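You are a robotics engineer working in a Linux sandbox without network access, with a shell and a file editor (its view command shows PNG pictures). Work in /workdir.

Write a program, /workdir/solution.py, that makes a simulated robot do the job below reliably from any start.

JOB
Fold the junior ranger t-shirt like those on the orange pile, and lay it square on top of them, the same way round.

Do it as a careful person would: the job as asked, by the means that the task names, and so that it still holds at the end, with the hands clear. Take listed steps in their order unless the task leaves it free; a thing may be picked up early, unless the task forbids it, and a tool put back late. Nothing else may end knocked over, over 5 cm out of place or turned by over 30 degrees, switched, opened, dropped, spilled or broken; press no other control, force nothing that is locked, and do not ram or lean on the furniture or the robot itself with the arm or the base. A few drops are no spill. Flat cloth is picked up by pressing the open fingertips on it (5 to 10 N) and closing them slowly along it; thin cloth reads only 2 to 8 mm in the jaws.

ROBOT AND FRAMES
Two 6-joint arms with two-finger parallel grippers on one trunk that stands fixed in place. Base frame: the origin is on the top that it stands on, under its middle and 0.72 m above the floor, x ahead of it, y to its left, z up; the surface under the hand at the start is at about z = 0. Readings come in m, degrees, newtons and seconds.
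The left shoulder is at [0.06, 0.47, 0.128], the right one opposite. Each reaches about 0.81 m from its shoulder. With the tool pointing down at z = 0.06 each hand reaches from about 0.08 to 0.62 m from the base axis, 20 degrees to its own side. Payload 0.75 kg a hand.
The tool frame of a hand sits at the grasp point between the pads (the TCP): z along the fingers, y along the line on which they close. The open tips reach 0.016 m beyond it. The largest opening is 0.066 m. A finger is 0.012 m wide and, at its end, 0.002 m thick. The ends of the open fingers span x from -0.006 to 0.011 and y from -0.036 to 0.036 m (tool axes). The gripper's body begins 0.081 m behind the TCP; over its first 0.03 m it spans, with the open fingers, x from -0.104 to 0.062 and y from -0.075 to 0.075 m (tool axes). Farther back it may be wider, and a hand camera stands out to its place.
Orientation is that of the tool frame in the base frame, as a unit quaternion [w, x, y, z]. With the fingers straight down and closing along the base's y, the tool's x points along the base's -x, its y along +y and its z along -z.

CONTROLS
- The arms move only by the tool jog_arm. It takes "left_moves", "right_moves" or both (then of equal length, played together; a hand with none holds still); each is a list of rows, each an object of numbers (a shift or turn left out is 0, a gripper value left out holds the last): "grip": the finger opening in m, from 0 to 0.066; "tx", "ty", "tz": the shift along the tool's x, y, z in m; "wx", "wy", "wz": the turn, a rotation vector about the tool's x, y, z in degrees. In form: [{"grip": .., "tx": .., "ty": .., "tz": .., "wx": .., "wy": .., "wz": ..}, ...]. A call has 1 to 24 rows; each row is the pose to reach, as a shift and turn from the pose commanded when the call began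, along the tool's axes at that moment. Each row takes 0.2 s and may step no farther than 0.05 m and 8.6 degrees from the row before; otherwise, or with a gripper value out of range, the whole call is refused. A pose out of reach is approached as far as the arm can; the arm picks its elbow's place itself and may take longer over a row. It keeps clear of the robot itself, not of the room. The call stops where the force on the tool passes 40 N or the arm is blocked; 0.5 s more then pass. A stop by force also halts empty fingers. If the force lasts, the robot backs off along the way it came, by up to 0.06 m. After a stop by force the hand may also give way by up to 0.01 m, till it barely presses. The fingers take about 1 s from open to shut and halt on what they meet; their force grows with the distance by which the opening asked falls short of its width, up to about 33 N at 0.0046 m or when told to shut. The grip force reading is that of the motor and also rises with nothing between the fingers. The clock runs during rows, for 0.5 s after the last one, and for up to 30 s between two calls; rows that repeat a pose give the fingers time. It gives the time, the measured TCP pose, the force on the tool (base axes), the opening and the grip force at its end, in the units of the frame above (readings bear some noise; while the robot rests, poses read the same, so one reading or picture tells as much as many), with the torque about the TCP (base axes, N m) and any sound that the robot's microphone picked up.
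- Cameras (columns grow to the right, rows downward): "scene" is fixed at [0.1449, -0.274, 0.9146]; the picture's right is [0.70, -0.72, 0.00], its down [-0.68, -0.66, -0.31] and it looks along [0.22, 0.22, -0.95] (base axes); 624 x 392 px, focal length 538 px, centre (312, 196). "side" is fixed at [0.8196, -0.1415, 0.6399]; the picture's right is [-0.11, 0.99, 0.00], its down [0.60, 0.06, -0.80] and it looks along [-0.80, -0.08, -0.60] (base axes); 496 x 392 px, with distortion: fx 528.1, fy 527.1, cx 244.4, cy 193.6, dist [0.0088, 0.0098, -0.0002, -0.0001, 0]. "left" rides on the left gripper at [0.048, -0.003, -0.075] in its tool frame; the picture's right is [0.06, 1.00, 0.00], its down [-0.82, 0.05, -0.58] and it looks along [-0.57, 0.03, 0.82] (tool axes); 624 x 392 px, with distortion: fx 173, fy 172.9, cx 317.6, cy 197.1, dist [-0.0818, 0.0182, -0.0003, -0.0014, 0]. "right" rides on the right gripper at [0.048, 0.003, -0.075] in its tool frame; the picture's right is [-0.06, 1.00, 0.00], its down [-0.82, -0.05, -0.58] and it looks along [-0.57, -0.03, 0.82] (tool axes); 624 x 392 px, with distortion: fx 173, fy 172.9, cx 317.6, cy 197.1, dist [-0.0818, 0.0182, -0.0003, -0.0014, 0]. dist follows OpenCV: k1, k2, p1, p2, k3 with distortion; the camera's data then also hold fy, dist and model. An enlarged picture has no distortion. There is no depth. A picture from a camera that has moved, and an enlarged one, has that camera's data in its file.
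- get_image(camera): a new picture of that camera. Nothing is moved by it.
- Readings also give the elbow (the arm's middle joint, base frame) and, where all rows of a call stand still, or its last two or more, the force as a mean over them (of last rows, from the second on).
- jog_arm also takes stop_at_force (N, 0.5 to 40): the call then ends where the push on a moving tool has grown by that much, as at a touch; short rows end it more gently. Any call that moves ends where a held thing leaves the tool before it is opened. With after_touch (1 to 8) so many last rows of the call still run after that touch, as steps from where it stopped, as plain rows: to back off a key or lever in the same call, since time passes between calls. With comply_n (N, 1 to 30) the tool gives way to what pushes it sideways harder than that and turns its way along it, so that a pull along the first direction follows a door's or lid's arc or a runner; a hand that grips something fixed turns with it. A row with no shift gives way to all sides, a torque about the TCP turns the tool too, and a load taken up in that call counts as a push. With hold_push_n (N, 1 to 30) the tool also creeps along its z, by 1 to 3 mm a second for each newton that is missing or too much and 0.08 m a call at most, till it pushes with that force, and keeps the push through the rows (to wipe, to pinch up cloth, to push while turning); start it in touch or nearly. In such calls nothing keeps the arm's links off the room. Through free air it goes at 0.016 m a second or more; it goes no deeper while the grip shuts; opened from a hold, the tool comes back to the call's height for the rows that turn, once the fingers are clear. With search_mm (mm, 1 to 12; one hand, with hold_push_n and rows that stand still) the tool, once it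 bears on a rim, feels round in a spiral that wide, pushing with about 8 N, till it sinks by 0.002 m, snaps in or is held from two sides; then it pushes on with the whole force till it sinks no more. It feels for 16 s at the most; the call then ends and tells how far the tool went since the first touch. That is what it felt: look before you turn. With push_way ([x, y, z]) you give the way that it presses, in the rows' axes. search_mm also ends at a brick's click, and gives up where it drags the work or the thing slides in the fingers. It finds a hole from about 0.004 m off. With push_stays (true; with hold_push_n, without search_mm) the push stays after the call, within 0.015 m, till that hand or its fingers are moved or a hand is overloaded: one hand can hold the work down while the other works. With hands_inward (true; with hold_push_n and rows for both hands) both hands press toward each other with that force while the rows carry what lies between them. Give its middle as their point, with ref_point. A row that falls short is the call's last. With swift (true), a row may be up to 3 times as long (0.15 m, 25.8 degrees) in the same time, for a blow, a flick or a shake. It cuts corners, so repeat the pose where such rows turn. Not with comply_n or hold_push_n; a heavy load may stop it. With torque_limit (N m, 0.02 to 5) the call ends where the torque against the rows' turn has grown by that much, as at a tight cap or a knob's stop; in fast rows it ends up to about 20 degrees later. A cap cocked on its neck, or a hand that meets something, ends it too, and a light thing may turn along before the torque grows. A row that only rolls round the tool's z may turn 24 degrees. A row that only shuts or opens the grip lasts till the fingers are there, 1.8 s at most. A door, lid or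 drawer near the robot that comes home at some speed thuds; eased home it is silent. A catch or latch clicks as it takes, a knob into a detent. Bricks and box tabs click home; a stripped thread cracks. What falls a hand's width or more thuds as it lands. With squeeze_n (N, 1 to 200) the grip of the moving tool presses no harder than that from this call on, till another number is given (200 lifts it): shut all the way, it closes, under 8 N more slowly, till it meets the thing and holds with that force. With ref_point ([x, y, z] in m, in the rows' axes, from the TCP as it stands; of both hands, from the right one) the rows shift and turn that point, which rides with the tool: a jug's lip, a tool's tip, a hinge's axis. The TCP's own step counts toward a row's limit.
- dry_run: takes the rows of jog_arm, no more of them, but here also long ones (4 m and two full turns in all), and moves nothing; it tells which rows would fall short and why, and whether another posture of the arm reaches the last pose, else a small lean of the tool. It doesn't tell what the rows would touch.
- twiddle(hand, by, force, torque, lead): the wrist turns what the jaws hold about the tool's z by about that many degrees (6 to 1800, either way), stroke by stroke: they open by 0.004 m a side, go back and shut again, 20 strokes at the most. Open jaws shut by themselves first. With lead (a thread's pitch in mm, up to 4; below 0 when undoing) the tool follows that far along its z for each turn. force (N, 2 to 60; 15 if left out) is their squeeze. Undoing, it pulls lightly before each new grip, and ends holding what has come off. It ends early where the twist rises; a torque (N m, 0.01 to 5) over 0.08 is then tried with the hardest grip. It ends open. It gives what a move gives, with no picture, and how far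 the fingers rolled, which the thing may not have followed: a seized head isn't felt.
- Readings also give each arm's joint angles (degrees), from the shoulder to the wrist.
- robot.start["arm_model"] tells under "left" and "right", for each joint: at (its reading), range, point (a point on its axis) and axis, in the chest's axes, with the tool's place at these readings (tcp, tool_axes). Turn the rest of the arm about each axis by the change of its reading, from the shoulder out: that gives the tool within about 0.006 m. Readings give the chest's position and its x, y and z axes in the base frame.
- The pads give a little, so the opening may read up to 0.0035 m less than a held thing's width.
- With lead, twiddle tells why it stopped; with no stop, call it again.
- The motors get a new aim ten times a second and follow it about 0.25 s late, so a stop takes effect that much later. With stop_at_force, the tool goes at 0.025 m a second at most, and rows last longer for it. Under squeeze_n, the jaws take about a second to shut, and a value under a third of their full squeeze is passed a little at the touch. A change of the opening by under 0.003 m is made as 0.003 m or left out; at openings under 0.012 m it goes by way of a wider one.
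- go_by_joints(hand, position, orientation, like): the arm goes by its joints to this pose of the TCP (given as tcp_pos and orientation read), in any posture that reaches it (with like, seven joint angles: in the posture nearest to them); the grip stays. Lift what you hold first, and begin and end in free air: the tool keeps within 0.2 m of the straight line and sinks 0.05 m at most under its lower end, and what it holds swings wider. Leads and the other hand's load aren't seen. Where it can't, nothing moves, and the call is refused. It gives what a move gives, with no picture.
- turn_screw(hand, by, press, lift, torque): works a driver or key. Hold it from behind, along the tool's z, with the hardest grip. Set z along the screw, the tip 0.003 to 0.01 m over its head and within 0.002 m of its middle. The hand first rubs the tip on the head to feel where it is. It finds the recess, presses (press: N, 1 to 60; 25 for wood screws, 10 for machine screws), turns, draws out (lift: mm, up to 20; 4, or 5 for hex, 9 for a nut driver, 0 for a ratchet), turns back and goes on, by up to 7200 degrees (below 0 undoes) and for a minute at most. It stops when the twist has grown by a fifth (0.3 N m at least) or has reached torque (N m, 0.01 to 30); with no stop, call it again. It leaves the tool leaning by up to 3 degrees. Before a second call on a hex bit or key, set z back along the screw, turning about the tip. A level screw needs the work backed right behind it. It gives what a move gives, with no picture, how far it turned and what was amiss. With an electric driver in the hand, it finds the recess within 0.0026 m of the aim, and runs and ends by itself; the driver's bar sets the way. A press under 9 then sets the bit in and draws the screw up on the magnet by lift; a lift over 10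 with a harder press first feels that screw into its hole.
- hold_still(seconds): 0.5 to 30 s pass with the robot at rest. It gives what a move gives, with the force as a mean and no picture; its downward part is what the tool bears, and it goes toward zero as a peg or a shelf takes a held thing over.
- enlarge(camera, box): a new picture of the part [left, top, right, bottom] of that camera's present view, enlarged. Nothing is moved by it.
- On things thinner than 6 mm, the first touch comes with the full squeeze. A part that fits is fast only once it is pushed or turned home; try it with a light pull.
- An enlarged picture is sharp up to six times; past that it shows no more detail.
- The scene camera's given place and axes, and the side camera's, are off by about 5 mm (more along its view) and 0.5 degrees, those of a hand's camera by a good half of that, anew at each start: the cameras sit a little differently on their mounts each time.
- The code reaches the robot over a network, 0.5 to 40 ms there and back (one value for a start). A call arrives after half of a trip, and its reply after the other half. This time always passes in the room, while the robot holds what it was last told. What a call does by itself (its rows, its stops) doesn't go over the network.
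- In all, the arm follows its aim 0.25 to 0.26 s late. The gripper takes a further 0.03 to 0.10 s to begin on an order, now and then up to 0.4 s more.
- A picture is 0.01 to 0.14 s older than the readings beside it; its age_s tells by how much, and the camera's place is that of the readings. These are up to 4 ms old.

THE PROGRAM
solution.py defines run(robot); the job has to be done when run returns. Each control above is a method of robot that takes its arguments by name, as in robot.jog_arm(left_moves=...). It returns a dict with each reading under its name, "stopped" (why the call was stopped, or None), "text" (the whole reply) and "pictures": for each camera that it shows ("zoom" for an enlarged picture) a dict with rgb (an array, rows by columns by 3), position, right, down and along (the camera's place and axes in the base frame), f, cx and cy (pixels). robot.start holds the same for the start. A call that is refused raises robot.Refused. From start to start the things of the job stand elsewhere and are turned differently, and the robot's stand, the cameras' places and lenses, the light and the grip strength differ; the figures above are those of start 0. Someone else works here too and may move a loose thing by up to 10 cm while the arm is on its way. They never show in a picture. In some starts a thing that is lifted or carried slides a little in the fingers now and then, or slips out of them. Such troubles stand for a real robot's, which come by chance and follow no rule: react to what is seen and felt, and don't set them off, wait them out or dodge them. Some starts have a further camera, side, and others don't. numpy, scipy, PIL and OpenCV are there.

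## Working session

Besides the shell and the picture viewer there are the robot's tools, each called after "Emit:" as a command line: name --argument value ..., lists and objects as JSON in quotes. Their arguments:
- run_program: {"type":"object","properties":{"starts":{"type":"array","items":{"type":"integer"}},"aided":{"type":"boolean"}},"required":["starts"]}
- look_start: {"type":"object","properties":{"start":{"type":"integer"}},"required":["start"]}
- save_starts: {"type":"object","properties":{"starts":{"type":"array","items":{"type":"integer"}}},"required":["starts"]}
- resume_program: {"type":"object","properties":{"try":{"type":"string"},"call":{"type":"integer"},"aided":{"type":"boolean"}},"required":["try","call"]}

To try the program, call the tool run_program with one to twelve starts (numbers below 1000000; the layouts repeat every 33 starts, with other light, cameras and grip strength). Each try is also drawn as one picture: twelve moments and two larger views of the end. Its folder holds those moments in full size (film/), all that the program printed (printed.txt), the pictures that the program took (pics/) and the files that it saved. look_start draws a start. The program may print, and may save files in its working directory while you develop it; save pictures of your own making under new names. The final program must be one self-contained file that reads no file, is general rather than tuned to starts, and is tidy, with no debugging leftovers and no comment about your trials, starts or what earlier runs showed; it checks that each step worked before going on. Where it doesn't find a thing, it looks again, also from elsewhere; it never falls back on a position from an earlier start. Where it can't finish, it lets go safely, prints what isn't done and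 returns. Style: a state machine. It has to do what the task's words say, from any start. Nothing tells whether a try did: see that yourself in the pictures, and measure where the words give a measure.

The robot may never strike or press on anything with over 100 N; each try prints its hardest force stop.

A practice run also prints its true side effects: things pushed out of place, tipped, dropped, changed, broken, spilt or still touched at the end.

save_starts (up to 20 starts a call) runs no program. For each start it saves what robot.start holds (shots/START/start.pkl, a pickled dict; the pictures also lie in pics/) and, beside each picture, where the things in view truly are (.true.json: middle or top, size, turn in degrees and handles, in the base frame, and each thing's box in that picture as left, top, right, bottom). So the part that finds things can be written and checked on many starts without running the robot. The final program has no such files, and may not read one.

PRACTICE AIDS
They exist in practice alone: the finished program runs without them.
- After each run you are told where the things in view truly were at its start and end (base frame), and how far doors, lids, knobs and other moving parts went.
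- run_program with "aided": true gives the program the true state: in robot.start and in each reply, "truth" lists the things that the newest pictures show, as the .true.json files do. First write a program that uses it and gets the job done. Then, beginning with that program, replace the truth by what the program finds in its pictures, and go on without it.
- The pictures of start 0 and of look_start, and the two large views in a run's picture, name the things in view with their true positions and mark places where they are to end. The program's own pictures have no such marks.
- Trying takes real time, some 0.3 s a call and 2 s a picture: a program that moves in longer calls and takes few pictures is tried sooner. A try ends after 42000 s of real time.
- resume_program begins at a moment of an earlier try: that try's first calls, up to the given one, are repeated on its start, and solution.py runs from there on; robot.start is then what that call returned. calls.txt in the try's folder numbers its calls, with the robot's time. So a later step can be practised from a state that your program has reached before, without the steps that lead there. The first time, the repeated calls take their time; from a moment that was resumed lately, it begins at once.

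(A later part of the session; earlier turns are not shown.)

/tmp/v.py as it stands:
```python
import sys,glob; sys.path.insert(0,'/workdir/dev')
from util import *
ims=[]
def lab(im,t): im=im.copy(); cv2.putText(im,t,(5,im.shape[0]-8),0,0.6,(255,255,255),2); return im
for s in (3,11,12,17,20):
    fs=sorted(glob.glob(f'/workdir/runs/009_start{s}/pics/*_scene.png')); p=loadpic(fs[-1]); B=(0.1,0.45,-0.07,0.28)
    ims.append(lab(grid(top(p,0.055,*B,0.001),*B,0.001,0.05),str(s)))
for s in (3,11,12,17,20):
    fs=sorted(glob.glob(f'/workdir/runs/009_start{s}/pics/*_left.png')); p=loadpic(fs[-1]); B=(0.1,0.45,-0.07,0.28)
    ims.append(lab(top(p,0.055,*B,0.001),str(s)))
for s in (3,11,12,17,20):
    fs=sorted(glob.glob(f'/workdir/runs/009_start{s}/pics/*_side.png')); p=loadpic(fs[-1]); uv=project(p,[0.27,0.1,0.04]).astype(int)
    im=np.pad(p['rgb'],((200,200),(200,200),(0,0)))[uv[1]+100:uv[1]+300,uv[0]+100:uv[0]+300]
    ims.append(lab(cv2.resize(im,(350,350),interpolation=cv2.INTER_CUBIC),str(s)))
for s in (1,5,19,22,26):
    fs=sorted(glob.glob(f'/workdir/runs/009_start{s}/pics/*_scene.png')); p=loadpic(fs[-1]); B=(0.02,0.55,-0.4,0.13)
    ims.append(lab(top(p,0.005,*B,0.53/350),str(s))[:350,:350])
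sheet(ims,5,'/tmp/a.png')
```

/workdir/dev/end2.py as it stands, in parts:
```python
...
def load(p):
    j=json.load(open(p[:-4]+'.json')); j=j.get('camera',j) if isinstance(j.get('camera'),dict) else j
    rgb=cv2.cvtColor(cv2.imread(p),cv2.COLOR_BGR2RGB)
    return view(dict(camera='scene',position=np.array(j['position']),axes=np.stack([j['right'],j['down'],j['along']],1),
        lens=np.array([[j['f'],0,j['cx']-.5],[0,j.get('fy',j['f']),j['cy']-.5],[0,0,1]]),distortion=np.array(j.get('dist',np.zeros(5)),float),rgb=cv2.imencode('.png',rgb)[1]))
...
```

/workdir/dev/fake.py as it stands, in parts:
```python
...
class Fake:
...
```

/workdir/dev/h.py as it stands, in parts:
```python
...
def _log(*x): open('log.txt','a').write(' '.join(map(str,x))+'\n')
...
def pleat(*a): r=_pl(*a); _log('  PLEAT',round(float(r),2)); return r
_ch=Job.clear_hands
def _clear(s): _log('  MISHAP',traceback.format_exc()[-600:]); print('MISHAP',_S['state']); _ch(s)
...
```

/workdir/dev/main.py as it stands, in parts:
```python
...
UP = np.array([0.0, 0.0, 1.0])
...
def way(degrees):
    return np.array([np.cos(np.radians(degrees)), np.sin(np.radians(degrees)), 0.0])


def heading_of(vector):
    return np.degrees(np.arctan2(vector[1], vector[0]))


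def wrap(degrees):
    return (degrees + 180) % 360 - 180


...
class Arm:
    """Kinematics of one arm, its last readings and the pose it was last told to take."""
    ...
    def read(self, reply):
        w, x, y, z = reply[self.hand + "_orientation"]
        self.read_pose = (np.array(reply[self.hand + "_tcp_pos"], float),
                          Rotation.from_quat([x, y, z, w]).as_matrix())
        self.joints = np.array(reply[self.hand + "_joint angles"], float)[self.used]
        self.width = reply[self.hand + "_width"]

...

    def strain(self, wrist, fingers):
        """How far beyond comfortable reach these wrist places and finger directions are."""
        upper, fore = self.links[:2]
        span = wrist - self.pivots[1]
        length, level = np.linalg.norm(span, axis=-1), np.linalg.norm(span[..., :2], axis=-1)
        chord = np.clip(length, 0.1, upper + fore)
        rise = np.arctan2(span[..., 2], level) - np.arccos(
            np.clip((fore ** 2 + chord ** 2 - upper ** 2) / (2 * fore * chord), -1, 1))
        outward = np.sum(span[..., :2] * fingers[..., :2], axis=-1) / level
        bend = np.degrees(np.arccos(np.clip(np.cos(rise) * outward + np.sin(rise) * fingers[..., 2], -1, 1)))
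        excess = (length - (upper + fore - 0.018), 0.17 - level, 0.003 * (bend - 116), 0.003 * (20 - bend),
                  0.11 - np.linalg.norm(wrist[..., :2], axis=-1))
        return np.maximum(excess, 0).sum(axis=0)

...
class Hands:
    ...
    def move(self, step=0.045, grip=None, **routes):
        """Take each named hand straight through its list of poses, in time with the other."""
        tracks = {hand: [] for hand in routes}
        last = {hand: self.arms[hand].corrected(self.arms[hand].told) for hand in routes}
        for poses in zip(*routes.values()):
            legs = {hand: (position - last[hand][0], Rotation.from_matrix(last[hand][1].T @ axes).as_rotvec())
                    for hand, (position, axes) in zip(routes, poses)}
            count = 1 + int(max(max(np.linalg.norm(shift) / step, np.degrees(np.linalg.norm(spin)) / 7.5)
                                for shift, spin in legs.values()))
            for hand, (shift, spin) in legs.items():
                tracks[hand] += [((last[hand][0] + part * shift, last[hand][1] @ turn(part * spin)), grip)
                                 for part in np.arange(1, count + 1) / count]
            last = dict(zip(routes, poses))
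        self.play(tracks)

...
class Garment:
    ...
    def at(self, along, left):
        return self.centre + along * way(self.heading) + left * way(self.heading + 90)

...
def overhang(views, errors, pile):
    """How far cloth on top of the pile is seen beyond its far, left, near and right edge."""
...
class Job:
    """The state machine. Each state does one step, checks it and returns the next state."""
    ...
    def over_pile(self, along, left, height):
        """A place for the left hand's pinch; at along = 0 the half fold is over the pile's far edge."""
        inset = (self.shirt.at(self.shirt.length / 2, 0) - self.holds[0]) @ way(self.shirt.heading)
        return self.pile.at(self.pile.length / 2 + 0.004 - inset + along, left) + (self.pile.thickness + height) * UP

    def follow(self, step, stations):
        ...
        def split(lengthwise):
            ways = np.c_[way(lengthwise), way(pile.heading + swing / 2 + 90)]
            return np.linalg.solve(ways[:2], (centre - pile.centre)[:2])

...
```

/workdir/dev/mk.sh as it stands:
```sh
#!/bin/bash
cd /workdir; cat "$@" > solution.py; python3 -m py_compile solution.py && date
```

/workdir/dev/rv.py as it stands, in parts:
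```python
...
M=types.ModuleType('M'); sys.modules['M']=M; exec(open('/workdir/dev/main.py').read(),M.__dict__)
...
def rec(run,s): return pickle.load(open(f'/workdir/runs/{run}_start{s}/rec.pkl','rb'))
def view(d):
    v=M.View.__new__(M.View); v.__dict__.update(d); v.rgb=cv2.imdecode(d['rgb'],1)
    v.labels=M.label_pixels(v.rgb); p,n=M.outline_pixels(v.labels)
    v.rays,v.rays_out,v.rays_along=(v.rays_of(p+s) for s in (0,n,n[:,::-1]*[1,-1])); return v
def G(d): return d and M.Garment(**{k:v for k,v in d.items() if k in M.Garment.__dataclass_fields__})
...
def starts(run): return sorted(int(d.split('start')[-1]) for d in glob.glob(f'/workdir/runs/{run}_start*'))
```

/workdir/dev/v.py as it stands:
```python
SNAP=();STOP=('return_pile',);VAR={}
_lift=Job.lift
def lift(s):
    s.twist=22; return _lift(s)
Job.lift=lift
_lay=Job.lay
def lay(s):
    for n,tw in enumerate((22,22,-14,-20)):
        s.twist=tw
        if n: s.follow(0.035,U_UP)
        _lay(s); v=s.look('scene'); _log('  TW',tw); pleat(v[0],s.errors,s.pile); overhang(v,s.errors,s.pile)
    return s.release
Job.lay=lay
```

```bash
cd /workdir/dev && python3 end2.py 023 46 41 111 70 114 115 118 120 121; for s in 120 70 46; do echo == $s; sed -n '/STATE take_middle/,/STATE lay/p' /workdir/runs/023_start$s/log.txt | grep -v fetch_pil | cut -c1-200; done
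```

```text
46 224 x 191
41 227 x 197
111 234 x 198
70 232 x 192
114 227 x 191
115 228 x 194
118 230 x 188
120 237 x 184
121 226 x 188
== 120
STATE take_middle
[  44 36] take_midd  | l [0.235 0.039 0.15 ] e[-5  4 10] F[-4  9 -2] w65.9 d0 | r [ 0.298 -0.251  0.138] e[-2 -3 -2] F[-6 -5 -2] w65.9 d0
  LOC [9, 10, 11] c[ 0.266 -0.106] h12.2 L0.443 W0.331 t0.004 sup1.00 sh0.95 0.1s [([0.264, -0.101], None)]
[  49 37] take_midd  | l [0.24  0.034 0.043] e[-1 -3 15] F[ 1 -1  4] w40.2 d0 | r [ 0.306 -0.246  0.031] e[4 0 3] F[1 1 4] w40.2 d0
[  74 39] take_midd  | l [0.24  0.034 0.019] e F[-1  0  7] w40.2 d0 | r [ 0.307 -0.245  0.011] e F[-2 -2 18] w40.2 d0
[ 106 40] take_midd  | l [0.241 0.032 0.019] e F[ 0 -2 14] w40.2 d0 | r [ 0.307 -0.245  0.011] e F[-1  1 10] w40.2 d0
[ 346 47] take_midd  | l [0.241 0.03  0.018] e F[-3  4 12] w3.5 d1 | r [ 0.308 -0.245  0.018] e F[ 1  2 13] w3.5 d-7
[ 369 48] take_midd  | l [0.239 0.039 0.039] e[ -3   2 -24] F[ 0 -2 -6] w3.5 d1 | r [ 0.302 -0.251  0.049] e[ -1  -4 -13] F[-1  0 -7] w3.5 d-7
STATE halve
[ 415 50] halve  | l [0.243 0.032 0.292] e[-1 -1 12] F[-4 14 -9] w3.5 d1 | r [ 0.306 -0.247  0.282] e[ 1 -1  1] F[-2 -2 -7] w3.5 d-7
[ 503 54] halve  | l [ 0.121 -0.268  0.269] e[-3  2  9] F[-2 19 -4] w3.5 d1 | r [ 0.409 -0.285  0.274] e[ 0 -1  9] F[0 0 3] w3.5 d-7
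[ 554 56] halve  | l [ 0.126 -0.152  0.117] e[-2 -1 -5] F[  2 -13  -4] w3.1 d1 | r [ 0.416 -0.162  0.126] e[ 2 -2  4] F[-14 -16  -5] w3.5 d-7
[ 601 59] halve  | l [ 0.133 -0.03   0.036] e[0 0 7] F[  2 -11  -3] w3.5 d1 | r [ 0.417 -0.044  0.032] e[ 1 -1  2] F[ -6 -10   2] w3.5 d-7
[ 614 60] halve  | l [ 0.132 -0.031  0.037] e F[ 1 -9 -4] w30.4 d1 | r [ 0.417 -0.044  0.031] e F[ -7 -10   1] w30.4 d-7
[ 625 62] halve  | l [ 0.135 -0.011  0.141] e[1 3 7] F[ 0  2 -4] w30.4 d1 | r [ 0.412 -0.036  0.123] e[ -2   0 -15] F[12 18  2] w30.4 d-7
[ 628 66] halve  | l [0.299 0.502 0.308] e[-1  2  8] F[-5 -2 -5] w65.9 d1 | r [ 0.331 -0.52   0.218] e[ 1  0 -2] F[ 5 -2 -2] w65.5 d-7
  LOC [12, 13, 14] c[ 0.266 -0.146] h88.0 L0.231 W0.326 t0.010 sup0.83 sh0.60 0.1s [([0.272, -0.127], None)]
  LOC [15] c[0.376 0.355] h6.3 L0.218 W0.175 t0.042 sup0.92 sh0.84 0.1s [([0.38, 0.366], 96.0), ([0.38, 0.359], 94.0)]
  PUSH [180.     0.09   0.     0.  ]
  expect c[0.287 0.345] h6.3 L0.218 W0.175 t0.042 sup0.92 sh0.84
  LOC [16] c[0.274 0.347] h6.8 L0.218 W0.174 t0.042 sup0.92 sh0.84 0.1s [([0.279, 0.357], 97.0), ([0.278, 0.35], 94.0)]
  PUSH [-90.      0.226   5.174   0.   ]
  expect c[0.311 0.125] h12.0 L0.218 W0.174 t0.042 sup0.92 sh0.84
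  LOC [17] c[0.306 0.121] h13.8 L0.219 W0.176 t0.042 sup0.91 sh0.82 0.1s [([0.312, 0.131], 104.0), ([0.312, 0.129], 103.0)]
  PUSH [180.      0.042  -1.752   0.   ]
  expect c[0.265 0.112] h12.0 L0.219 W0.176 t0.042 sup0.91 sh0.82
  LOC [18] c[0.255 0.11 ] h14.0 L0.218 W0.175 t0.042 sup0.92 sh0.82 0.1s [([0.262, 0.117], 104.0), ([0.262, 0.115], 104.0)]
STATE take_side
[ 680 110] take_side  | l [0.296 0.504 0.299] e[-4  4 -1] F[-6 -3 -6] w65.9 d1 | r [ 0.33  -0.519  0.221] e[0 1 1] F[4 0 0] w65.5 d-7
[ 683 113] take_side  | l [0.26  0.094 0.336] e[0 3 6] F[ -7  12 -11] w65.9 d1
  LOC [19, 20] c[0.258 0.11 ] h14.4 L0.210 W0.172 t0.042 sup0.94 sh0.82 0.1s [([0.262, 0.117], 104.0), ([0.262, 0.115], 104.0)]
  LOC [19] c[ 0.265 -0.146] h87.7 L0.232 W0.325 t0.010 sup0.81 sh0.62 0.1s [([0.272, -0.127], None)]
[ 686 116] take_side  | l [0.359 0.013 0.225] e[-2  3  5] F[-9 13 -6] w65.9 d1
[ 688 119] take_side  | l [ 0.361 -0.012  0.14 ] e[ 2  1 10] F[-1  1  3] w65.9 d1 | r [ 0.343 -0.26   0.132] e[-4 -2  2] F[-7 -4 -2] w65.5 d-7
  LOC [21, 22, 23] c[ 0.26  -0.144] h87.8 L0.233 W0.333 t0.010 sup0.90 sh0.50 0.1s [([0.272, -0.127], None)]
  LOC [21, 22, 23] c[0.259 0.111] h15.2 L0.208 W0.170 t0.042 sup0.86 sh0.77 0.1s [([0.262, 0.117], 104.0), ([0.262, 0.115], 104.0)]
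[ 693 121] take_side  | l [ 0.36  -0.049  0.042] e[ 2 -1 11] F[ 2 -1  4] w60.1 d1 | r [ 0.35  -0.224  0.039] e[1 1 7] F[2 1 4] w59.7 d-7
[ 714 123] take_side  | l [ 0.362 -0.053  0.021] e F[-6 13  8] w60.1 d1 | r [ 0.352 -0.219  0.021] e F[-2 -3 16] w59.7 d-7
[ 733 124] take_side  | l [ 0.363 -0.055  0.021] e F[-6 12  9] w60.1 d1 | r [ 0.352 -0.219  0.021] e F[-1 -2 12] w59.7 d-7
[ 790 127] take_side  | l [ 0.363 -0.061  0.019] e F[ 6 -8 14] w5.1 d2 | r [ 0.349 -0.214  0.019] e F[-4 -1 11] w6.2 d-5
[ 813 128] take_side  | l [ 0.358 -0.054  0.035] e[  0  -4 -28] F[-2  4 -4] w5.1 d2 | r [ 0.346 -0.22   0.046] e[ -3   3 -17] F[ 1  0 -7] w5.9 d-5
STATE lift
[ 866 131] lift  | l [ 0.292 -0.013  0.399] e[ 0 -2 -4] F[ 1 -2 -4] w4.7 d2 | r [ 0.287 -0.176  0.411] e[-2  0  6] F[ -6  -7 -14] w5.9 d-5
[ 923 135] lift  | l [0.361 0.037 0.417] e[-2 -1  4] F[-5  4 -8] w4.3 d2 | r [ 0.21  -0.011  0.422] e[ 0 -1  8] F[2 0 4] w5.5 d-5
STATE lay
== 70
STATE take_middle
[  45 35] take_midd  | l [0.249 0.048 0.149] e[-1  3  9] F[-5 12 -3] w65.9 d0 | r [ 0.307 -0.243  0.14 ] e[-2 -3  0] F[-7 -6 -2] w65.9 d0
  LOC [9, 10, 11] c[ 0.277 -0.097] h12.1 L0.450 W0.332 t0.004 sup0.99 sh0.96 0.1s [([0.264, -0.101], None)]
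[  49 37] take_midd  | l [0.251 0.042 0.042] e[ 2 -3 14] F[ 0 -2  5] w40.0 d0 | r [ 0.314 -0.236  0.033] e[3 2 5] F[0 1 5] w40.0 d0
[  82 39] take_midd  | l [0.251 0.042 0.018] e F[ 1 -1  6] w40.0 d0 | r [ 0.315 -0.235  0.02 ] e F[ 1  1 15] w40.3 d0
[ 117 40] take_midd  | l [0.252 0.041 0.018] e F[ 0 -2 13] w40.0 d0 | r [ 0.315 -0.235  0.02 ] e F[ 1  0 12] w40.3 d0
[ 337 46] take_midd  | l [0.251 0.039 0.018] e F[ 0  1 11] w4.7 d-0 | r [ 0.315 -0.234  0.018] e F[ 0 -1 12] w4.0 d2
[ 362 47] take_midd  | l [0.248 0.047 0.04 ] e[ -2   1 -23] F[ 1 -2 -6] w4.3 d-0 | r [ 0.309 -0.24   0.048] e[ -3  -1 -15] F[ 1  1 -7] w3.6 d2
STATE halve
[ 411 49] halve  | l [0.253 0.041 0.292] e[ 0  0 10] F[ -6  16 -11] w4.3 d-0 | r [ 0.311 -0.237  0.285] e[-2 -1  4] F[-5 -5 -6] w3.6 d2
[ 496 53] halve  | l [ 0.128 -0.268  0.267] e[3 2 6] F[-2 22 -4] w4.3 d-0 | r [ 0.408 -0.286  0.275] e[0 0 9] F[2 2 5] w3.6 d2
[ 534 55] halve  | l [ 0.131 -0.152  0.118] e[ 2 -1 -4] F[  3 -19   0] w4.0 d-0 | r [ 0.412 -0.16   0.128] e[0 0 6] F[-12 -14  -4] w3.6 d2
[ 574 58] halve  | l [ 0.133 -0.031  0.035] e[-1  0  6] F[  2 -13  -4] w4.0 d-0 | r [ 0.417 -0.045  0.033] e[ 2 -2  3] F[-4 -6  1] w3.6 d2
[ 597 60] halve  | l [ 0.133 -0.031  0.035] e F[0 0 0] w29.9 d-0 | r [ 0.417 -0.044  0.032] e F[-4 -6  2] w29.5 d2
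[ 608 61] halve  | l [ 0.134 -0.012  0.14 ] e[0 2 6] F[ 0  4 -4] w29.9 d-0 | r [ 0.413 -0.037  0.12 ] e[  0   0 -18] F[ 1  1 -5] w29.5 d2
[ 611 65] halve  | l [0.296 0.502 0.309] e[-4  2  9] F[-6 -2 -7] w65.9 d-0 | r [ 0.33  -0.52   0.213] e[ 0  0 -7] F[ 4 -1 -3] w65.5 d2
  LOC [12, 13, 14] c[ 0.276 -0.141] h89.8 L0.235 W0.330 t0.010 sup0.85 sh0.77 0.1s [([0.274, -0.129], None)]
  LOC [15] c[0.334 0.34 ] h10.6 L0.221 W0.176 t0.042 sup0.89 sh0.85 0.1s [([0.333, 0.337], 100.0), ([0.333, 0.327], 98.0)]
  PUSH [180.      0.056   0.      0.   ]
  expect c[0.279 0.33 ] h10.6 L0.221 W0.176 t0.042 sup0.89 sh0.85
  LOC [16] c[0.272 0.331] h10.6 L0.221 W0.177 t0.042 sup0.88 sh0.84 0.1s [([0.271, 0.328], 101.0), ([0.271, 0.318], 98.0)]
  PUSH [-90.      0.21    1.405   0.   ]
  expect c[0.313 0.125] h12.0 L0.221 W0.177 t0.042 sup0.88 sh0.84
  LOC [17] c[0.31  0.128] h15.1 L0.221 W0.177 t0.042 sup0.90 sh0.84 0.1s [([0.307, 0.126], 105.0), ([0.306, 0.125], 103.0)]
  PUSH [180.      0.048  -3.083   0.   ]
  expect c[0.264 0.117] h12.0 L0.221 W0.177 t0.042 sup0.90 sh0.84
  LOC [18] c[0.26  0.117] h13.8 L0.221 W0.176 t0.042 sup0.90 sh0.83 0.1s [([0.256, 0.113], 103.0), ([0.255, 0.111], 102.0)]
STATE take_side
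[ 661 109] take_side  | l [0.296 0.502 0.301] e[-4  2  1] F[-6 -3 -7] w65.9 d-0 | r [ 0.33  -0.52   0.217] e[ 0  0 -3] F[2 0 0] w65.5 d2
[ 664 111] take_side  | l [0.262 0.101 0.338] e[-3  4  8] F[ -7  14 -11] w65.9 d-0
  LOC [19, 20] c[0.261 0.117] h13.9 L0.216 W0.172 t0.042 sup0.99 sh0.78 0.1s [([0.256, 0.113], 103.0), ([0.255, 0.111], 102.0)]
  LOC [19] c[ 0.277 -0.141] h89.8 L0.236 W0.330 t0.010 sup0.82 sh0.78 0.1s [([0.274, -0.129], None)]
[ 667 114] take_side  | l [0.363 0.02  0.23 ] e[-4  2 10] F[-10  13  -6] w65.9 d-0
[ 669 118] take_side  | l [ 0.365 -0.004  0.143] e[-1 -1 13] F[ 2 -3  4] w65.9 d-0 | r [ 0.361 -0.253  0.129] e[-3 -4 -1] F[-7 -5 -1] w65.5 d2
  LOC [21, 22, 23] c[ 0.276 -0.142] h89.9 L0.235 W0.326 t0.010 sup0.95 sh0.72 0.1s [([0.274, -0.129], None)]
  LOC [21, 22, 23] c[0.26  0.118] h13.9 L0.213 W0.171 t0.042 sup0.82 sh0.80 0.1s [([0.256, 0.113], 103.0), ([0.255, 0.111], 102.0)]
[ 674 119] take_side  | l [ 0.368 -0.039  0.046] e[ 2  0 14] F[ 2 -2  5] w60.1 d-0 | r [ 0.366 -0.215  0.036] e[2 0 5] F[2 1 5] w59.8 d2
[ 701 121] take_side  | l [ 0.368 -0.044  0.02 ] e F[-1  1  3] w60.1 d-0 | r [ 0.369 -0.21   0.022] e F[-1 -3 15] w59.8 d2
[ 720 122] take_side  | l [ 0.369 -0.046  0.019] e F[-6 11 10] w60.1 d-0 | r [ 0.369 -0.21   0.022] e F[-1 -2 12] w59.8 d2
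[ 763 125] take_side  | l [ 0.367 -0.052  0.019] e F[-2  4 12] w6.8 d-1 | r [ 0.368 -0.208  0.019] e F[-2 -2 13] w6.5 d4
[ 783 126] take_side  | l [ 0.363 -0.045  0.033] e[ -3  -4 -31] F[-3  4 -4] w6.5 d-1 | r [ 0.361 -0.213  0.045] e[ -3   0 -19] F[ 1  0 -7] w6.5 d4
STATE lift
[ 839 129] lift  | l [ 0.295 -0.007  0.403] e[ 0 -1  0] F[ 0  0 -5] w6.5 d-1 | r [ 0.297 -0.176  0.414] e[ 0 -4 10] F[ -9  -9 -16] w6.5 d4
[ 898 132] lift  | l [0.364 0.048 0.427] e[-3  3 14] F[-10  10 -15] w6.5 d-1 | r [ 0.213 -0.006  0.422] e[ 1 -3  8] F[1 2 3] w6.1 d4
STATE lay
== 46
STATE take_middle
[  43 35] take_midd  | l [0.241 0.046 0.147] e[-3  1  7] F[-3 10 -3] w66.1 d0 | r [ 0.303 -0.241  0.138] e[-2 -2 -2] F[-5 -5 -2] w66.1 d0
  LOC [9, 10, 11] c[ 0.27  -0.098] h12.0 L0.446 W0.332 t0.004 sup1.00 sh0.97 0.1s [([0.264, -0.101], None)]
[  47 37] take_midd  | l [0.244 0.042 0.041] e[ 0 -3 13] F[0 0 4] w40.0 d0 | r [ 0.307 -0.237  0.03 ] e[3 1 2] F[0 1 4] w40.0 d0
[  99 40] take_midd  | l [0.245 0.04  0.018] e F[ 1 -1 10] w40.0 d0 | r [ 0.309 -0.236  0.017] e F[ 0  1 14] w39.4 d0
[ 136 41] take_midd  | l [0.245 0.04  0.018] e F[-1  1 13] w40.0 d0 | r [ 0.309 -0.236  0.017] e F[-2 -2 12] w39.4 d0
[ 220 43] take_midd  | l [0.244 0.038 0.018] e F[-3  4 10] w3.4 d0 | r [ 0.308 -0.236  0.018] e F[-3 -1 10] w3.4 d-1
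[ 248 44] take_midd  | l [0.244 0.046 0.043] e[ -2   1 -20] F[ 1 -3 -5] w3.2 d0 | r [ 0.303 -0.242  0.05 ] e[ -1  -3 -13] F[ 1  1 -7] w3.4 d-1
STATE halve
[ 301 46] halve  | l [0.245 0.038 0.29 ] e[-1 -1 10] F[-6 14 -9] w3.2 d0 | r [ 0.307 -0.238  0.284] e[1 0 4] F[-5 -5 -6] w3.4 d-1
[ 388 50] halve  | l [ 0.126 -0.272  0.269] e[ 1 -3  9] F[ 0 -2  2] w3.4 d0 | r [ 0.409 -0.284  0.273] e[1 1 8] F[2 1 3] w3.4 d-1
[ 443 52] halve  | l [ 0.131 -0.152  0.117] e[ 2 -2 -5] F[  3 -18  -1] w3.2 d0 | r [ 0.413 -0.16   0.126] e[1 0 4] F[-11 -13  -3] w3.4 d-1
[ 516 55] halve  | l [ 0.132 -0.029  0.036] e[-1  1  7] F[  2 -11  -5] w3.2 d0 | r [ 0.416 -0.046  0.031] e[ 1 -3  1] F[-12 -15   0] w3.4 d-1
[ 539 56] halve  | l [ 0.132 -0.03   0.036] e F[ 1 -7 -6] w30.2 d0 | r [ 0.417 -0.045  0.03 ] e F[-11 -16   0] w30.4 d-1
[ 557 58] halve  | l [ 0.132 -0.011  0.14 ] e[-2  3  6] F[ 1  1 -5] w30.2 d0 | r [ 0.414 -0.036  0.122] e[  1   0 -17] F[ 6  8 -2] w30.4 d-1
[ 560 62] halve  | l [0.294 0.502 0.309] e[-6  2  9] F[-5 -2 -6] w66.1 d0 | r [ 0.33  -0.521  0.214] e[ 0 -1 -6] F[ 3  0 -5] w66.1 d-1
  LOC [12, 13, 14] c[ 0.271 -0.138] h85.6 L0.227 W0.331 t0.010 sup0.91 sh0.68 0.1s [([0.272, -0.129], None)]
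  LOC [15] c[0.351 0.369] h3.3 L0.219 W0.175 t0.042 sup0.88 sh0.85 0.1s [([0.357, 0.368], 93.0), ([0.357, 0.363], 90.0)]
  PUSH [180.      0.054   0.      0.   ]
  expect c[0.297 0.366] h3.3 L0.219 W0.175 t0.042 sup0.88 sh0.85
  LOC [16] c[0.284 0.365] h4.0 L0.218 W0.175 t0.042 sup0.89 sh0.84 0.1s [([0.29, 0.365], 94.0), ([0.289, 0.36], 91.0)]
  PUSH [-90.      0.241   8.035   0.   ]
  expect c[0.318 0.126] h12.0 L0.218 W0.175 t0.042 sup0.89 sh0.84
  LOC [17] c[0.322 0.13 ] h13.7 L0.218 W0.175 t0.042 sup0.91 sh0.82 0.1s [([0.324, 0.129], 103.0), ([0.323, 0.127], 103.0)]
  PUSH [180.      0.06   -1.738   0.   ]
  expect c[0.263 0.116] h12.0 L0.218 W0.175 t0.042 sup0.91 sh0.82
  LOC [18] c[0.254 0.117] h11.9 L0.218 W0.175 t0.042 sup0.90 sh0.82 0.1s [([0.256, 0.117], 101.0), ([0.255, 0.114], 101.0)]
STATE take_side
[ 615 107] take_side  | l [0.294 0.503 0.305] e[-6  3  5] F[-5 -2 -5] w66.1 d0 | r [ 0.329 -0.52   0.218] e[-1  0 -2] F[ 1  0 -2] w66.1 d-1
[ 618 110] take_side  | l [0.253 0.102 0.341] e[-5  4 11] F[ -5  10 -10] w66.1 d0
  LOC [19, 20] c[0.255 0.118] h11.8 L0.214 W0.173 t0.042 sup0.99 sh0.73 0.1s [([0.256, 0.117], 101.0), ([0.255, 0.114], 101.0)]
  LOC [19] c[ 0.272 -0.138] h85.6 L0.227 W0.332 t0.010 sup0.91 sh0.70 0.1s [([0.272, -0.129], None)]
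[ 622 113] take_side  | l [0.372 0.018 0.231] e[-2  3 11] F[-5  8 -2] w66.1 d0
[ 624 116] take_side  | l [ 0.369 -0.011  0.145] e[-1  1 15] F[2 0 4] w66.1 d0 | r [ 0.347 -0.259  0.131] e[-3 -3  1] F[-6 -4 -2] w66.1 d-1
  LOC [21, 22, 23] c[ 0.273 -0.139] h85.5 L0.226 W0.333 t0.010 sup0.93 sh0.57 0.1s [([0.272, -0.129], None)]
  LOC [21, 22, 23] c[0.257 0.12 ] h12.8 L0.211 W0.170 t0.042 sup0.87 sh0.84 0.1s [([0.256, 0.117], 101.0), ([0.255, 0.114], 101.0)]
[ 629 118] take_side  | l [ 0.369 -0.046  0.046] e[ 1  1 14] F[1 0 4] w59.9 d0 | r [ 0.355 -0.224  0.036] e[ 3 -1  4] F[2 0 5] w59.9 d-1
[ 656 120] take_side  | l [ 0.37  -0.05   0.021] e F[-3  9  5] w59.9 d0 | r [ 0.358 -0.219  0.021] e F[-2 -4 16] w60.3 d-1
[ 677 121] take_side  | l [ 0.371 -0.053  0.02 ] e F[-7 12 10] w59.9 d0 | r [ 0.357 -0.219  0.021] e F[ 0 -2 11] w60.1 d-1
[ 823 128] take_side  | l [ 0.37  -0.058  0.019] e F[-2  3 12] w7.4 d1 | r [ 0.355 -0.215  0.019] e F[-2  0 12] w6.5 d0
[ 847 129] take_side  | l [ 0.368 -0.052  0.04 ] e[ -1  -3 -23] F[-6  8 -2] w7.2 d1 | r [ 0.349 -0.221  0.048] e[ -4   0 -16] F[ 0  0 -7] w6.3 d0
STATE lift
[ 894 132] lift  | l [ 0.302 -0.009  0.399] e[ 2 -2 -4] F[ 0 -1 -5] w7.0 d1 | r [ 0.289 -0.175  0.408] e[-2 -1  4] F[ -6  -8 -12] w6.3 d0
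[ 952 136] lift  | l [0.358 0.045 0.416] e[-2  3  3] F[-2  2 -4] w6.8 d1 | r [0.2   0.    0.415] e[-2  0  2] F[2 8 8] w6.1 d0
STATE lay
```

View /tmp/a.png

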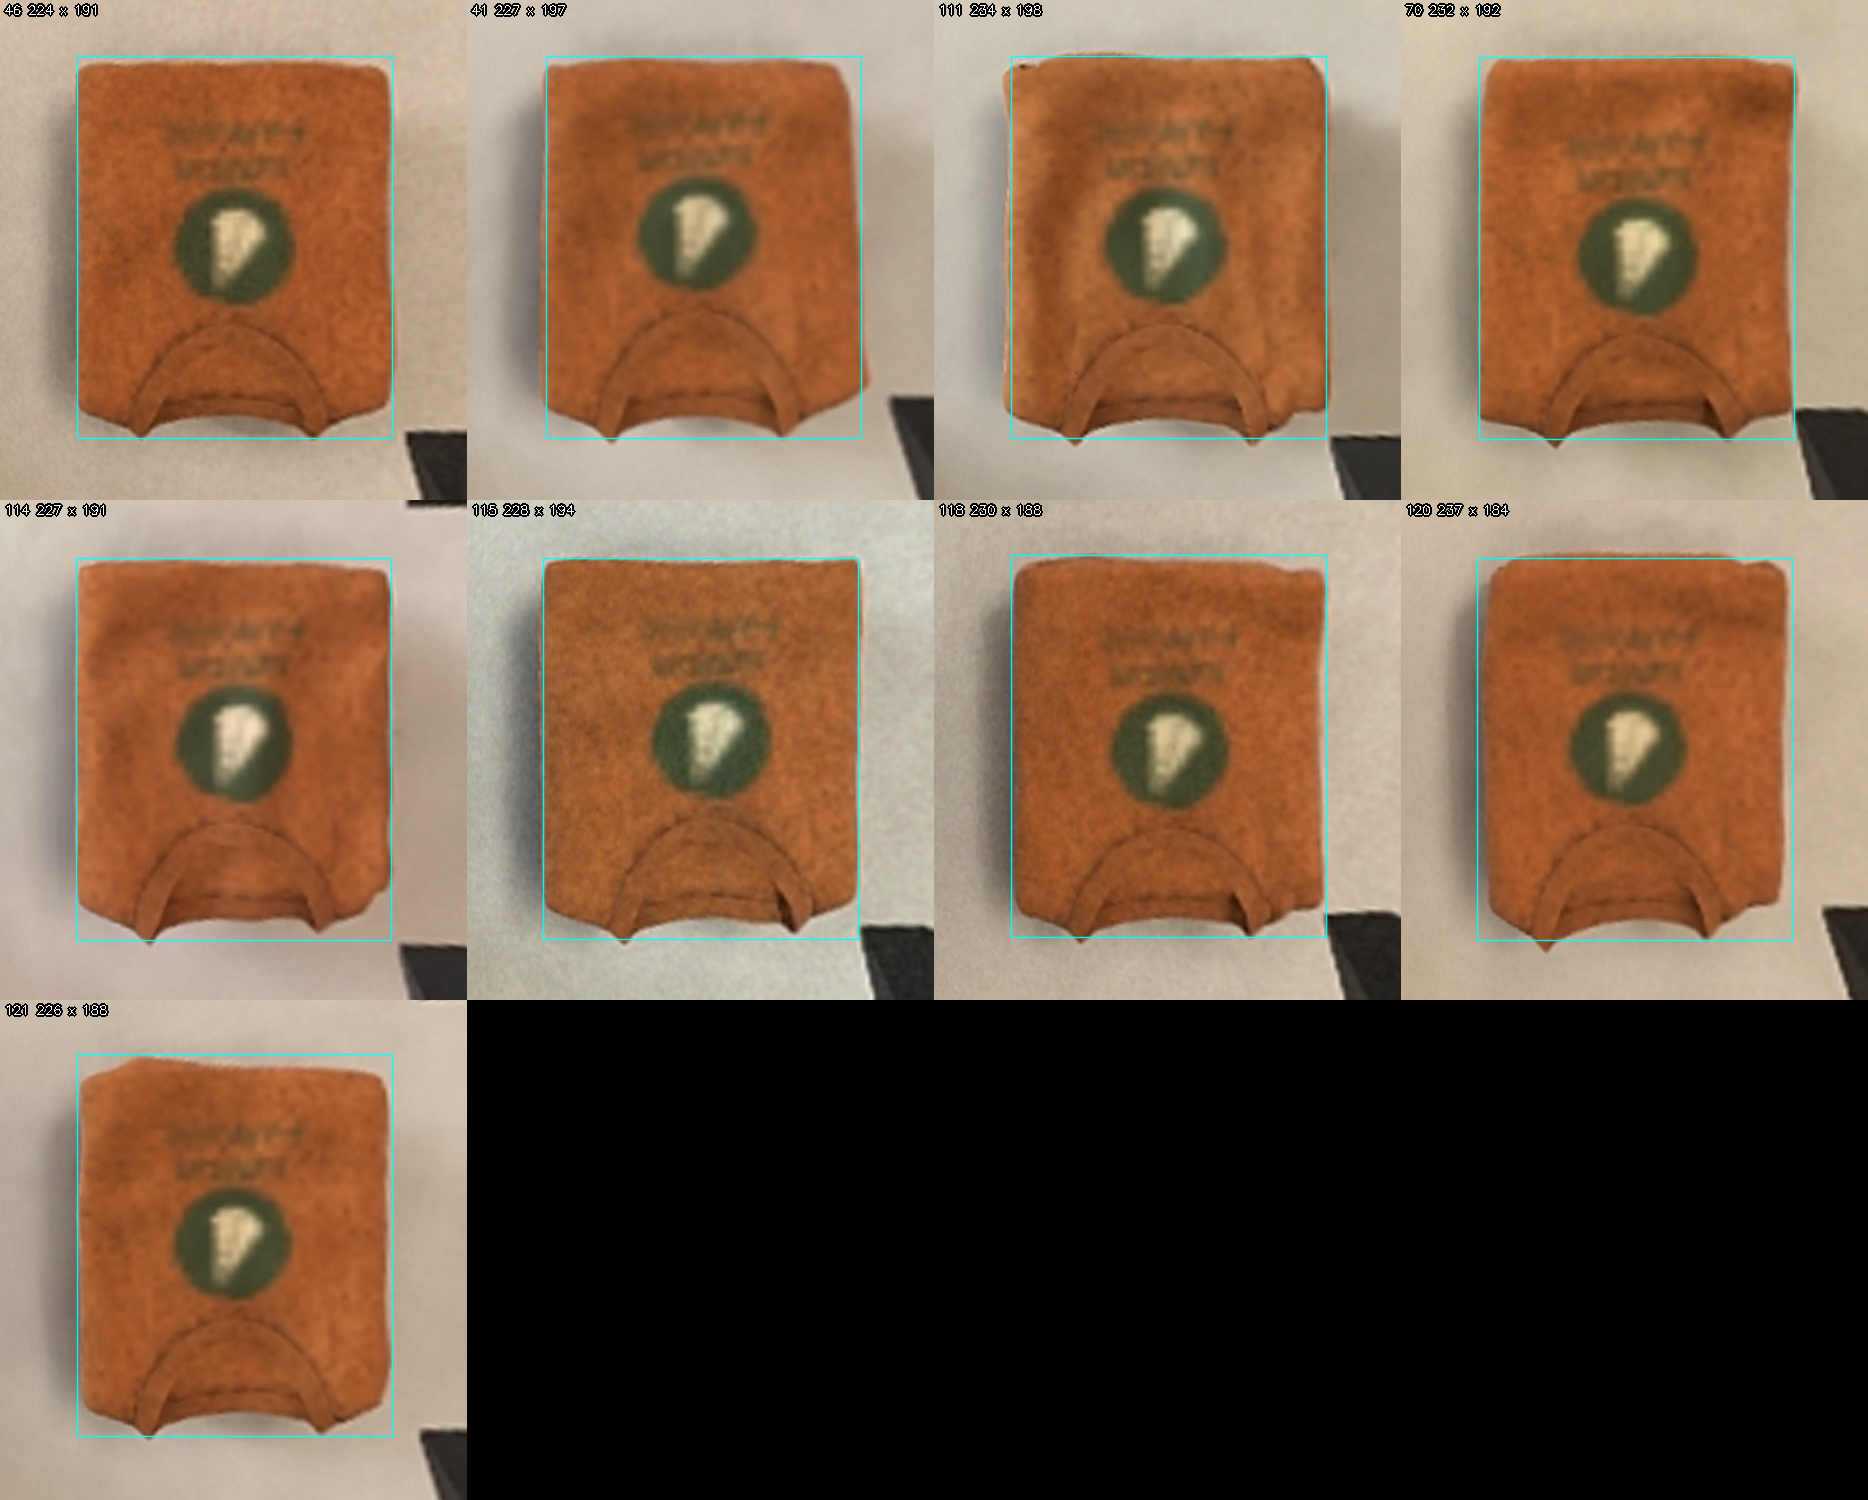

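```bash
cd /workdir/dev && cat > w22.py <<'EOF'
import re
from rv import *
rows=[]
for run in '019 020 022 023'.split():
    for s in starts(run):
        R=rec(run,s); L=[l for l in R['loc'] if l['state']=='take_side' and l['found']]
        V=[d for d in R['views'] if d['state']=='inspect']
        if len(L)<2 or not V: continue
        p,sh=G(L[0]['found']),G(L[1]['found']); e=R['loc'][-1]['errors']
        P0=G([l for l in R['loc'] if l['state']=='measure_pile'][-1]['found'])
        o=M.overhang([view(d) for d in V[:2]],e,p)
        T=V[0]['truth']; col=np.nan; mid=np.nan
        if T:
            pt=[t for t in T if 'size' in t]; st=[t for t in T if 'size' not in t]
            if s==starts(run)[0] and run=='023': print(T)
            if pt and st:
                pt=max(pt,key=lambda t:t['centre'][2]); w=M.way(pt['yaw']-90); k=[k for k in st[0] if 'top' in k]
                col=(np.array(st[0][k[0]])-pt['centre'])@w if k else np.nan; mid=(np.array(st[0]['centre'])-pt['centre'])@w
        rows.append([P0.length,p.length,sh.length,sh.length-p.length,*o,col,mid]); print(run,s,np.round(np.array(rows[-1])*1000))
A=np.array(rows)*1000; print('P0 p sh diff far left near right collar mid'); print(np.nanmean(A,0),np.nanstd(A,0),sep='\n'); print(np.corrcoef(A[:,3],A[:,6])[0,1],np.corrcoef(A[:,3],A[:,4])[0,1])
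EOF
python3 w22.py; python3 -c "
import pickle;s=pickle.load(open('/workdir/shots/0/start.pkl','rb'));print(s['arm_model']['left']['range'])"
```

```text
019 34 [ 211.  218.  227.    9.    3.   13.    5.    5. -182.    6.]
019 43 [ 217.  215.  230.   15.    4.   14.   11.    6. -172.    6.]
019 46 [ 219.  211.  229.   18.    3.   11.   18.   17. -180.    2.]
019 53 [ 215.  213.  226.   13.    3.   10.   13.   11. -167.    7.]
019 56 [ 217.  212.  228.   16.    0.    6.   13.   13. -192.    2.]
019 57 [ 220.  213.  225.   12.    6.    6.   16.    9. -194.    2.]
019 58 [ 214.  213.  227.   14.    1.    4.   13.   16. -203.    2.]
019 59 [ 215.  218.  226.    9.    1.   16.   16.    4. -184.    5.]
019 60 [ 220.  216.  230.   13.    3.    7.   12.    8. -181.    1.]
019 61 [ 219.  218.  235.   17.    8.    6.   15.    5. -184.    6.]
019 62 [ 213.  214.  224.   10.    2.   13.   13.   10. -172.    4.]
019 63 [ 219.  218.  229.   10.    4.    7.    7.   10. -191.    6.]
020 66 [ 218.  214.  228.   15.   -1.   12.   14.    8. -197.    3.]
020 67 [ 218.  212.  228.   16.    9.   15.    9.    6. -182.   13.]
020 68 [ 217.  217.  232.   16.    5.   18.    8.    8. -185.    7.]
020 69 [ 217.  213.  228.   15.    6.   13.    9.    3. -186.   11.]
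020 70 [ 219.  216.  234.   18.    4.   23.   17.    7. -189.    2.]
020 71 [ 221.  219.  230.   11.    3.   13.    9.    6. -180.   10.]
020 72 [ 218.  214.  230.   16.    5.   15.   13.   11. -216.    6.]
020 73 [ 233.  232.  239.    7.   38.   16.   -5.   34. -203.   26.]
020 74 [ 218.  213.  231.   18.    0.   11.   11.    6. -191.    4.]
020 75 [ 217.  215.  229.   14.    2.    9.   11.   10. -194.    4.]
020 76 [ 219.  217.  231.   14.    8.   13.    4.    4. -180.   17.]
020 77 [ 220.  217.  232.   15.   13.   15.    2.    6. -187.   12.]
022 41 [ 215.  210.  228.   18.    2.   16.   19.    5. -212.    4.]
022 42 [ 219.  212.  228.   16.    5.   12.   12.    4. -192.    9.]
022 46 [ 218.  211.  230.   19.    8.   12.    9.    5. -190.   10.]
022 53 [ 214.  215.  224.   10.    9.   17.    2.    9. -186.   17.]
022 70 [ 219.  217.  234.   17.    3.   21.   14.    1. -193.    4.]
022 111 [ 220.  217.  232.   15.    7.   14.    8.    2. -184.   11.]
022 114 [ 218.  210.  227.   17.   -4.   14.   20.    0. -214.    2.]
022 115 [ 219.  216.  228.   13.    4.   15.    8.    1. -183.    8.]
022 118 [ 218.  215.  235.   20.    5.   14.   11.    5. -184.    8.]
022 119 [ 216.  215.  228.   12.    2.   15.    8.   11. -182.    8.]
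022 120 [ 218.  212.  232.   20.   -5.   12.   23.    4. -193.    0.]
022 121 [ 213.  211.  227.   16.    3.    9.    9.   11. -187.   11.]
[{'name': 'orange t-shirt', 'centre': [0.285, 0.123, 0.052], 'corners': [[0.355, 0.238, 0.059], [0.159, 0.184, 0.055], [0.225, 0.004, 0.061], [0.402, 0.072, 0.059]], 'top_z': 0.072, 'own_corners': [[0.199, 0.065, 0.043], [0.196, 0.104, 0.043], [0.274, 0.065, 0.042], [0.244, 0.141, 0.051]], 'lies_open': 0.29, 'neck': [0.176, 0.095, 0.047]}, {'name': 'folded orange t-shirt', 'centre': [0.279, 0.119, 0.031], 'size': [0.189, 0.229, 0.021], 'yaw': 104.0, 'tilt': 0, 'foot_top_z': [0.021, 0.042]}, {'name': 'folded orange t-shirt', 'centre': [0.278, 0.117, 0.01], 'size': [0.189, 0.229, 0.021], 'yaw': 104.0, 'tilt': 0, 'foot_top_z': [-0.002, 0.022]}]
023 41 [ 215.  211.  226.   15.    4.   13.   14.   11. -212.    7.]
023 46 [ 218.  214.  227.   13.    6.   13.    5.    9. -190.    9.]
023 70 [ 219.  216.  236.   19.    1.   17.   16.    2. -190.    2.]
023 111 [ 220.  217.  233.   16.    7.   16.    8.    3. -188.    9.]
023 114 [ 218.  208.  228.   19.   -3.   12.   20.    7. -215.    4.]
023 115 [ 219.  215.  228.   12.    5.   13.    9.    7. -189.    7.]
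023 118 [ 218.  215.  232.   16.    5.   12.    6.    7. -189.    9.]
023 120 [ 218.  210.  232.   22.   -2.   11.   32.    6. -195.   -2.]
023 121 [ 214.  212.  227.   15.    4.    8.    9.   10. -188.   11.]
P0 p sh diff far left near right collar mid
[ 217.751  214.599  229.58    14.981    4.374   12.685   11.461    7.624 -189.926    6.923]
[ 3.161  3.695  3.212  3.277  6.16   3.873  6.041  5.376 10.949  4.99 ]
0.6235295215169587 -0.42697593650440413
[[-175.0, 175.0], [-104.0, 70.0], [0.0, 0.0], [2.0, 178.0], [-175.0, 175.0], [-105.0, 126.0], [-175.0, 175.0]]
```

```bash
cd /workdir/dev && python3 - <<'EOF'
s=open('main.py').read()
def rep(a,b):
    global s
    assert s.count(a)==1,(s.count(a),a); s=s.replace(a,b)
rep('''        """A place for the left hand's pinch; at along = 0 the half fold is over the pile's far edge."""
        inset = (self.shirt.at(self.shirt.length / 2, 0) - self.holds[0]) @ way(self.shirt.heading)
        return self.pile.at(self.pile.length / 2 + 0.004 - inset + along, left) + (self.pile.thickness + height) * UP
''','''        """A place for the left hand's pinch; at along = 0 the shirt's length is centred on the pile's."""
        ahead = (self.holds[0] - self.shirt.centre) @ way(self.shirt.heading)
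        return self.pile.at(ahead + along, left) + (self.pile.thickness + height) * UP
''')
rep('''    def strain(self, wrist, fingers):
''','''    def leg(self, start, end):
        """The shift and turn between two poses. A wide turn goes the way round that the wrist's stop allows."""
        spin = Rotation.from_matrix(start[1].T @ end[1]).as_rotvec()
        bearings = [heading_of(position - self.pivots[0]) for position, _ in (start, end)]
        rolls = wrap(np.array([heading_of(axes[:, 1]) - 90 for _, axes in (start, end)]) - bearings)
        needed = rolls[1] - rolls[0] + wrap(bearings[1] - bearings[0])
        if np.linalg.norm(spin) > np.pi / 2 and needed * (start[1] @ spin)[2] < 0:
            spin *= 1 - 2 * np.pi / np.linalg.norm(spin)
        return end[0] - start[0], spin

    def strain(self, wrist, fingers):
''')
rep('''            legs = {hand: (position - last[hand][0], Rotation.from_matrix(last[hand][1].T @ axes).as_rotvec())
                    for hand, (position, axes) in zip(routes, poses)}
''','''            legs = {hand: self.arms[hand].leg(last[hand], pose) for hand, pose in zip(routes, poses)}
''')
open('main.py','w').write(s)
h=open('h.py').read()
if '_leg=' not in h:
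    h=h.replace("_ch=Job.clear_hands","_leg=Arm.leg\ndef leg(s,a,b):\n    r=_leg(s,a,b)\n    if np.linalg.norm(r[1])>np.pi: _log('  LONGWAY',_S['state'],s.hand,np.degrees(np.linalg.norm(r[1])))\n    return r\nArm.leg=leg\n_ch=Job.clear_hands"); open('h.py','w').write(h)
open('v.py','w').write("SNAP=();STOP=();VAR={}\n")
EOF
awk 'length>120' main.py; ./mk.sh dev/main.py dev/ids.py dev/v.py dev/h.py; time python3 fake.py $(seq 0 32) | grep -v "^Done\|measure_pile 9" ; grep -c LONGWAY /tmp/fake/[0-9]*/log.txt | grep -v ":0"
cat > fake3.py <<'EOF'
"""the halved shirt lies at 93 degrees and the first lift fails: does the wrist get back?"""
from fake import *
import types,io,contextlib
def one(hd):
    m=types.ModuleType('sol'); sys.modules['sol']=m; G=m.__dict__; exec(open('/workdir/solution.py').read(),G)
    d=f'/tmp/fake/hd{hd}'; os.makedirs(d,exist_ok=True); os.chdir(d); open('log.txt','w'); f=Fake(4,G); jog=f.jog_arm; left=[1]
    def bad(**k):
        r=jog(**k)
        if G['_S']['state']=='halve': f.shirt=G['replace'](f.shirt,heading=hd)
        if G['_S']['state']=='take_side' and r['left_width']<0.01 and left[0]: 
            r['left_width']=0.002
            if 'hold_push_n' not in k: left[0]=0
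        return r
    f.jog_arm=bad; G['run'](f); L=open('log.txt').read().split('\n')
    return hd,' '.join(l[6:12] for l in L if l.startswith('STATE')),[l for l in L if 'LONG' in l],max(t[5] for t in f.trace),max(abs(t[4][5]) for t in f.trace)
from multiprocessing import Pool
cv2.setNumThreads(1)
with Pool(4) as P: [print(o) for o in P.map(one,[80,88,93,99],1)]
EOF
python3 fake3.py; ./mk.sh dev/main_021.py
```

```text
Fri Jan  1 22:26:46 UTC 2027
0 t 191 last finish pushes 6 jump 27
1 t 182 last finish pushes 5 jump 28
    survey 0.0 left [0.348 0.06  0.215] [ 55.  31.  48.  -0. 100.  48.] miss 0.000 jump 28 low 0.294
2 t 195 last finish pushes 6 jump 28
3 t 145 last finish pushes 2 jump 27
4 t 195 last finish pushes 6 jump 27
5 t 191 last finish pushes 6 jump 27
6 t 194 last finish pushes 6 jump 27
7 t 194 last finish pushes 6 jump 27
8 t 194 last finish pushes 6 jump 27
9 t 193 last finish pushes 6 jump 28
10 t 180 last finish pushes 5 jump 27
11 t 149 last finish pushes 2 jump 27
    survey 0.0 left [0.348 0.061 0.212] [ 55.  31.  49.  -0. 100.  48.] miss 0.000 jump 27 low 0.292
12 t 196 last finish pushes 6 jump 27
13 t 197 last finish pushes 6 jump 27
14 t 146 last finish pushes 2 jump 27
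15 t 148 last finish pushes 2 jump 27
16 t 194 last finish pushes 6 jump 27
17 t 181 last finish pushes 5 jump 27
18 t 196 last finish pushes 6 jump 27
19 t 192 last finish pushes 6 jump 27
20 t 190 last finish pushes 6 jump 27
21 t 198 last finish pushes 6 jump 27
22 t 192 last finish pushes 6 jump 27
23 t 180 last finish pushes 5 jump 27
24 t 184 last finish pushes 5 jump 27
25 t 190 last finish pushes 6 jump 27
26 t 190 last finish pushes 6 jump 27
27 t 180 last finish pushes 5 jump 27
28 t 147 last finish pushes 2 jump 27
29 t 198 last finish pushes 6 jump 35
    survey 0.0 left [0.289 0.025 0.212] [ 63.  31.  48.  -0. 100.  56.] miss 0.000 jump 35 low 0.292
30 t 178 last finish pushes 5 jump 27
31 t 180 last finish pushes 5 jump 27
32 t 179 last finish pushes 5 jump 32
    survey 0.0 left [0.348 0.058 0.212] [ 55.  31.  47.  -0. 101.  48.] miss 0.000 jump 32 low 0.292
Done: the shirt lies folded on the pile.
Done: the shirt lies folded on the pile.
(80, 'survey measur take_m halve fetch_ take_s take_s lift lay check_ releas smooth inspec return finish', [], np.float64(0.017880082800908262), np.float64(148.27420033147206))
(88, 'survey measur take_m halve fetch_ take_s take_s lift lay check_ releas smooth inspec return finish', [], np.float64(0.0631517763681074), np.float64(148.27420033147206))
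(93, 'survey measur take_m halve fetch_ take_s take_s lift lay check_ releas smooth inspec return finish', ['  LONGWAY take_side left 182.97835532550218'], np.float64(0.00041373246796407286), np.float64(152.76884808186813))
(99, 'survey measur take_m halve fetch_ take_s take_s lift lay check_ releas smooth inspec return finish', ['  LONGWAY take_side left 188.74705552887602'], np.float64(0.00041373246796407286), np.float64(158.81231419768608))
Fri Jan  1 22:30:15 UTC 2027
real	3m1.389s
user	5m52.359s
sys	0m5.277s
```

```bash
cd /workdir/dev && ./mk.sh dev/main.py dev/ids.py dev/v.py dev/h.py; sed -i 's/max(t\[5\] for t in f.trace),max/[(t[7],t[0],t[1],t[2].round(3),t[4].round(),round(t[5],3)) for t in f.trace if t[5]>0.003],max/' fake3.py; python3 fake3.py; ./mk.sh dev/main_021.py
```

```text
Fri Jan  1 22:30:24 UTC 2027
Done: the shirt lies folded on the pile.
Done: the shirt lies folded on the pile.
Done: the shirt lies folded on the pile.
Done: the shirt lies folded on the pile.
(80, 'survey measur take_m halve fetch_ take_s take_s lift lay check_ releas smooth inspec return finish', [], [('take_side', 113.40000000000002, 'left', array([ 0.376, -0.073,  0.149]), array([ 55.,  59.,  14.,  16.,  93., 138.]), np.float64(0.018))], np.float64(148.27420033147206))
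(88, 'survey measur take_m halve fetch_ take_s take_s lift lay check_ releas smooth inspec return finish', [], [('take_side', 113.60000000000002, 'left', array([ 0.363, -0.06 ,  0.149]), array([ 58.,  61.,  14.,   8., 102., 148.]), np.float64(0.063))], np.float64(148.27420033147206))
(93, 'survey measur take_m halve fetch_ take_s take_s lift lay check_ releas smooth inspec return finish', ['  LONGWAY take_side left 182.97835532550218'], [], np.float64(152.76884808186813))
(99, 'survey measur take_m halve fetch_ take_s take_s lift lay check_ releas smooth inspec return finish', ['  LONGWAY take_side left 188.74705552887602'], [], np.float64(158.81231419768608))
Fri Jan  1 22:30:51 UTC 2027
```

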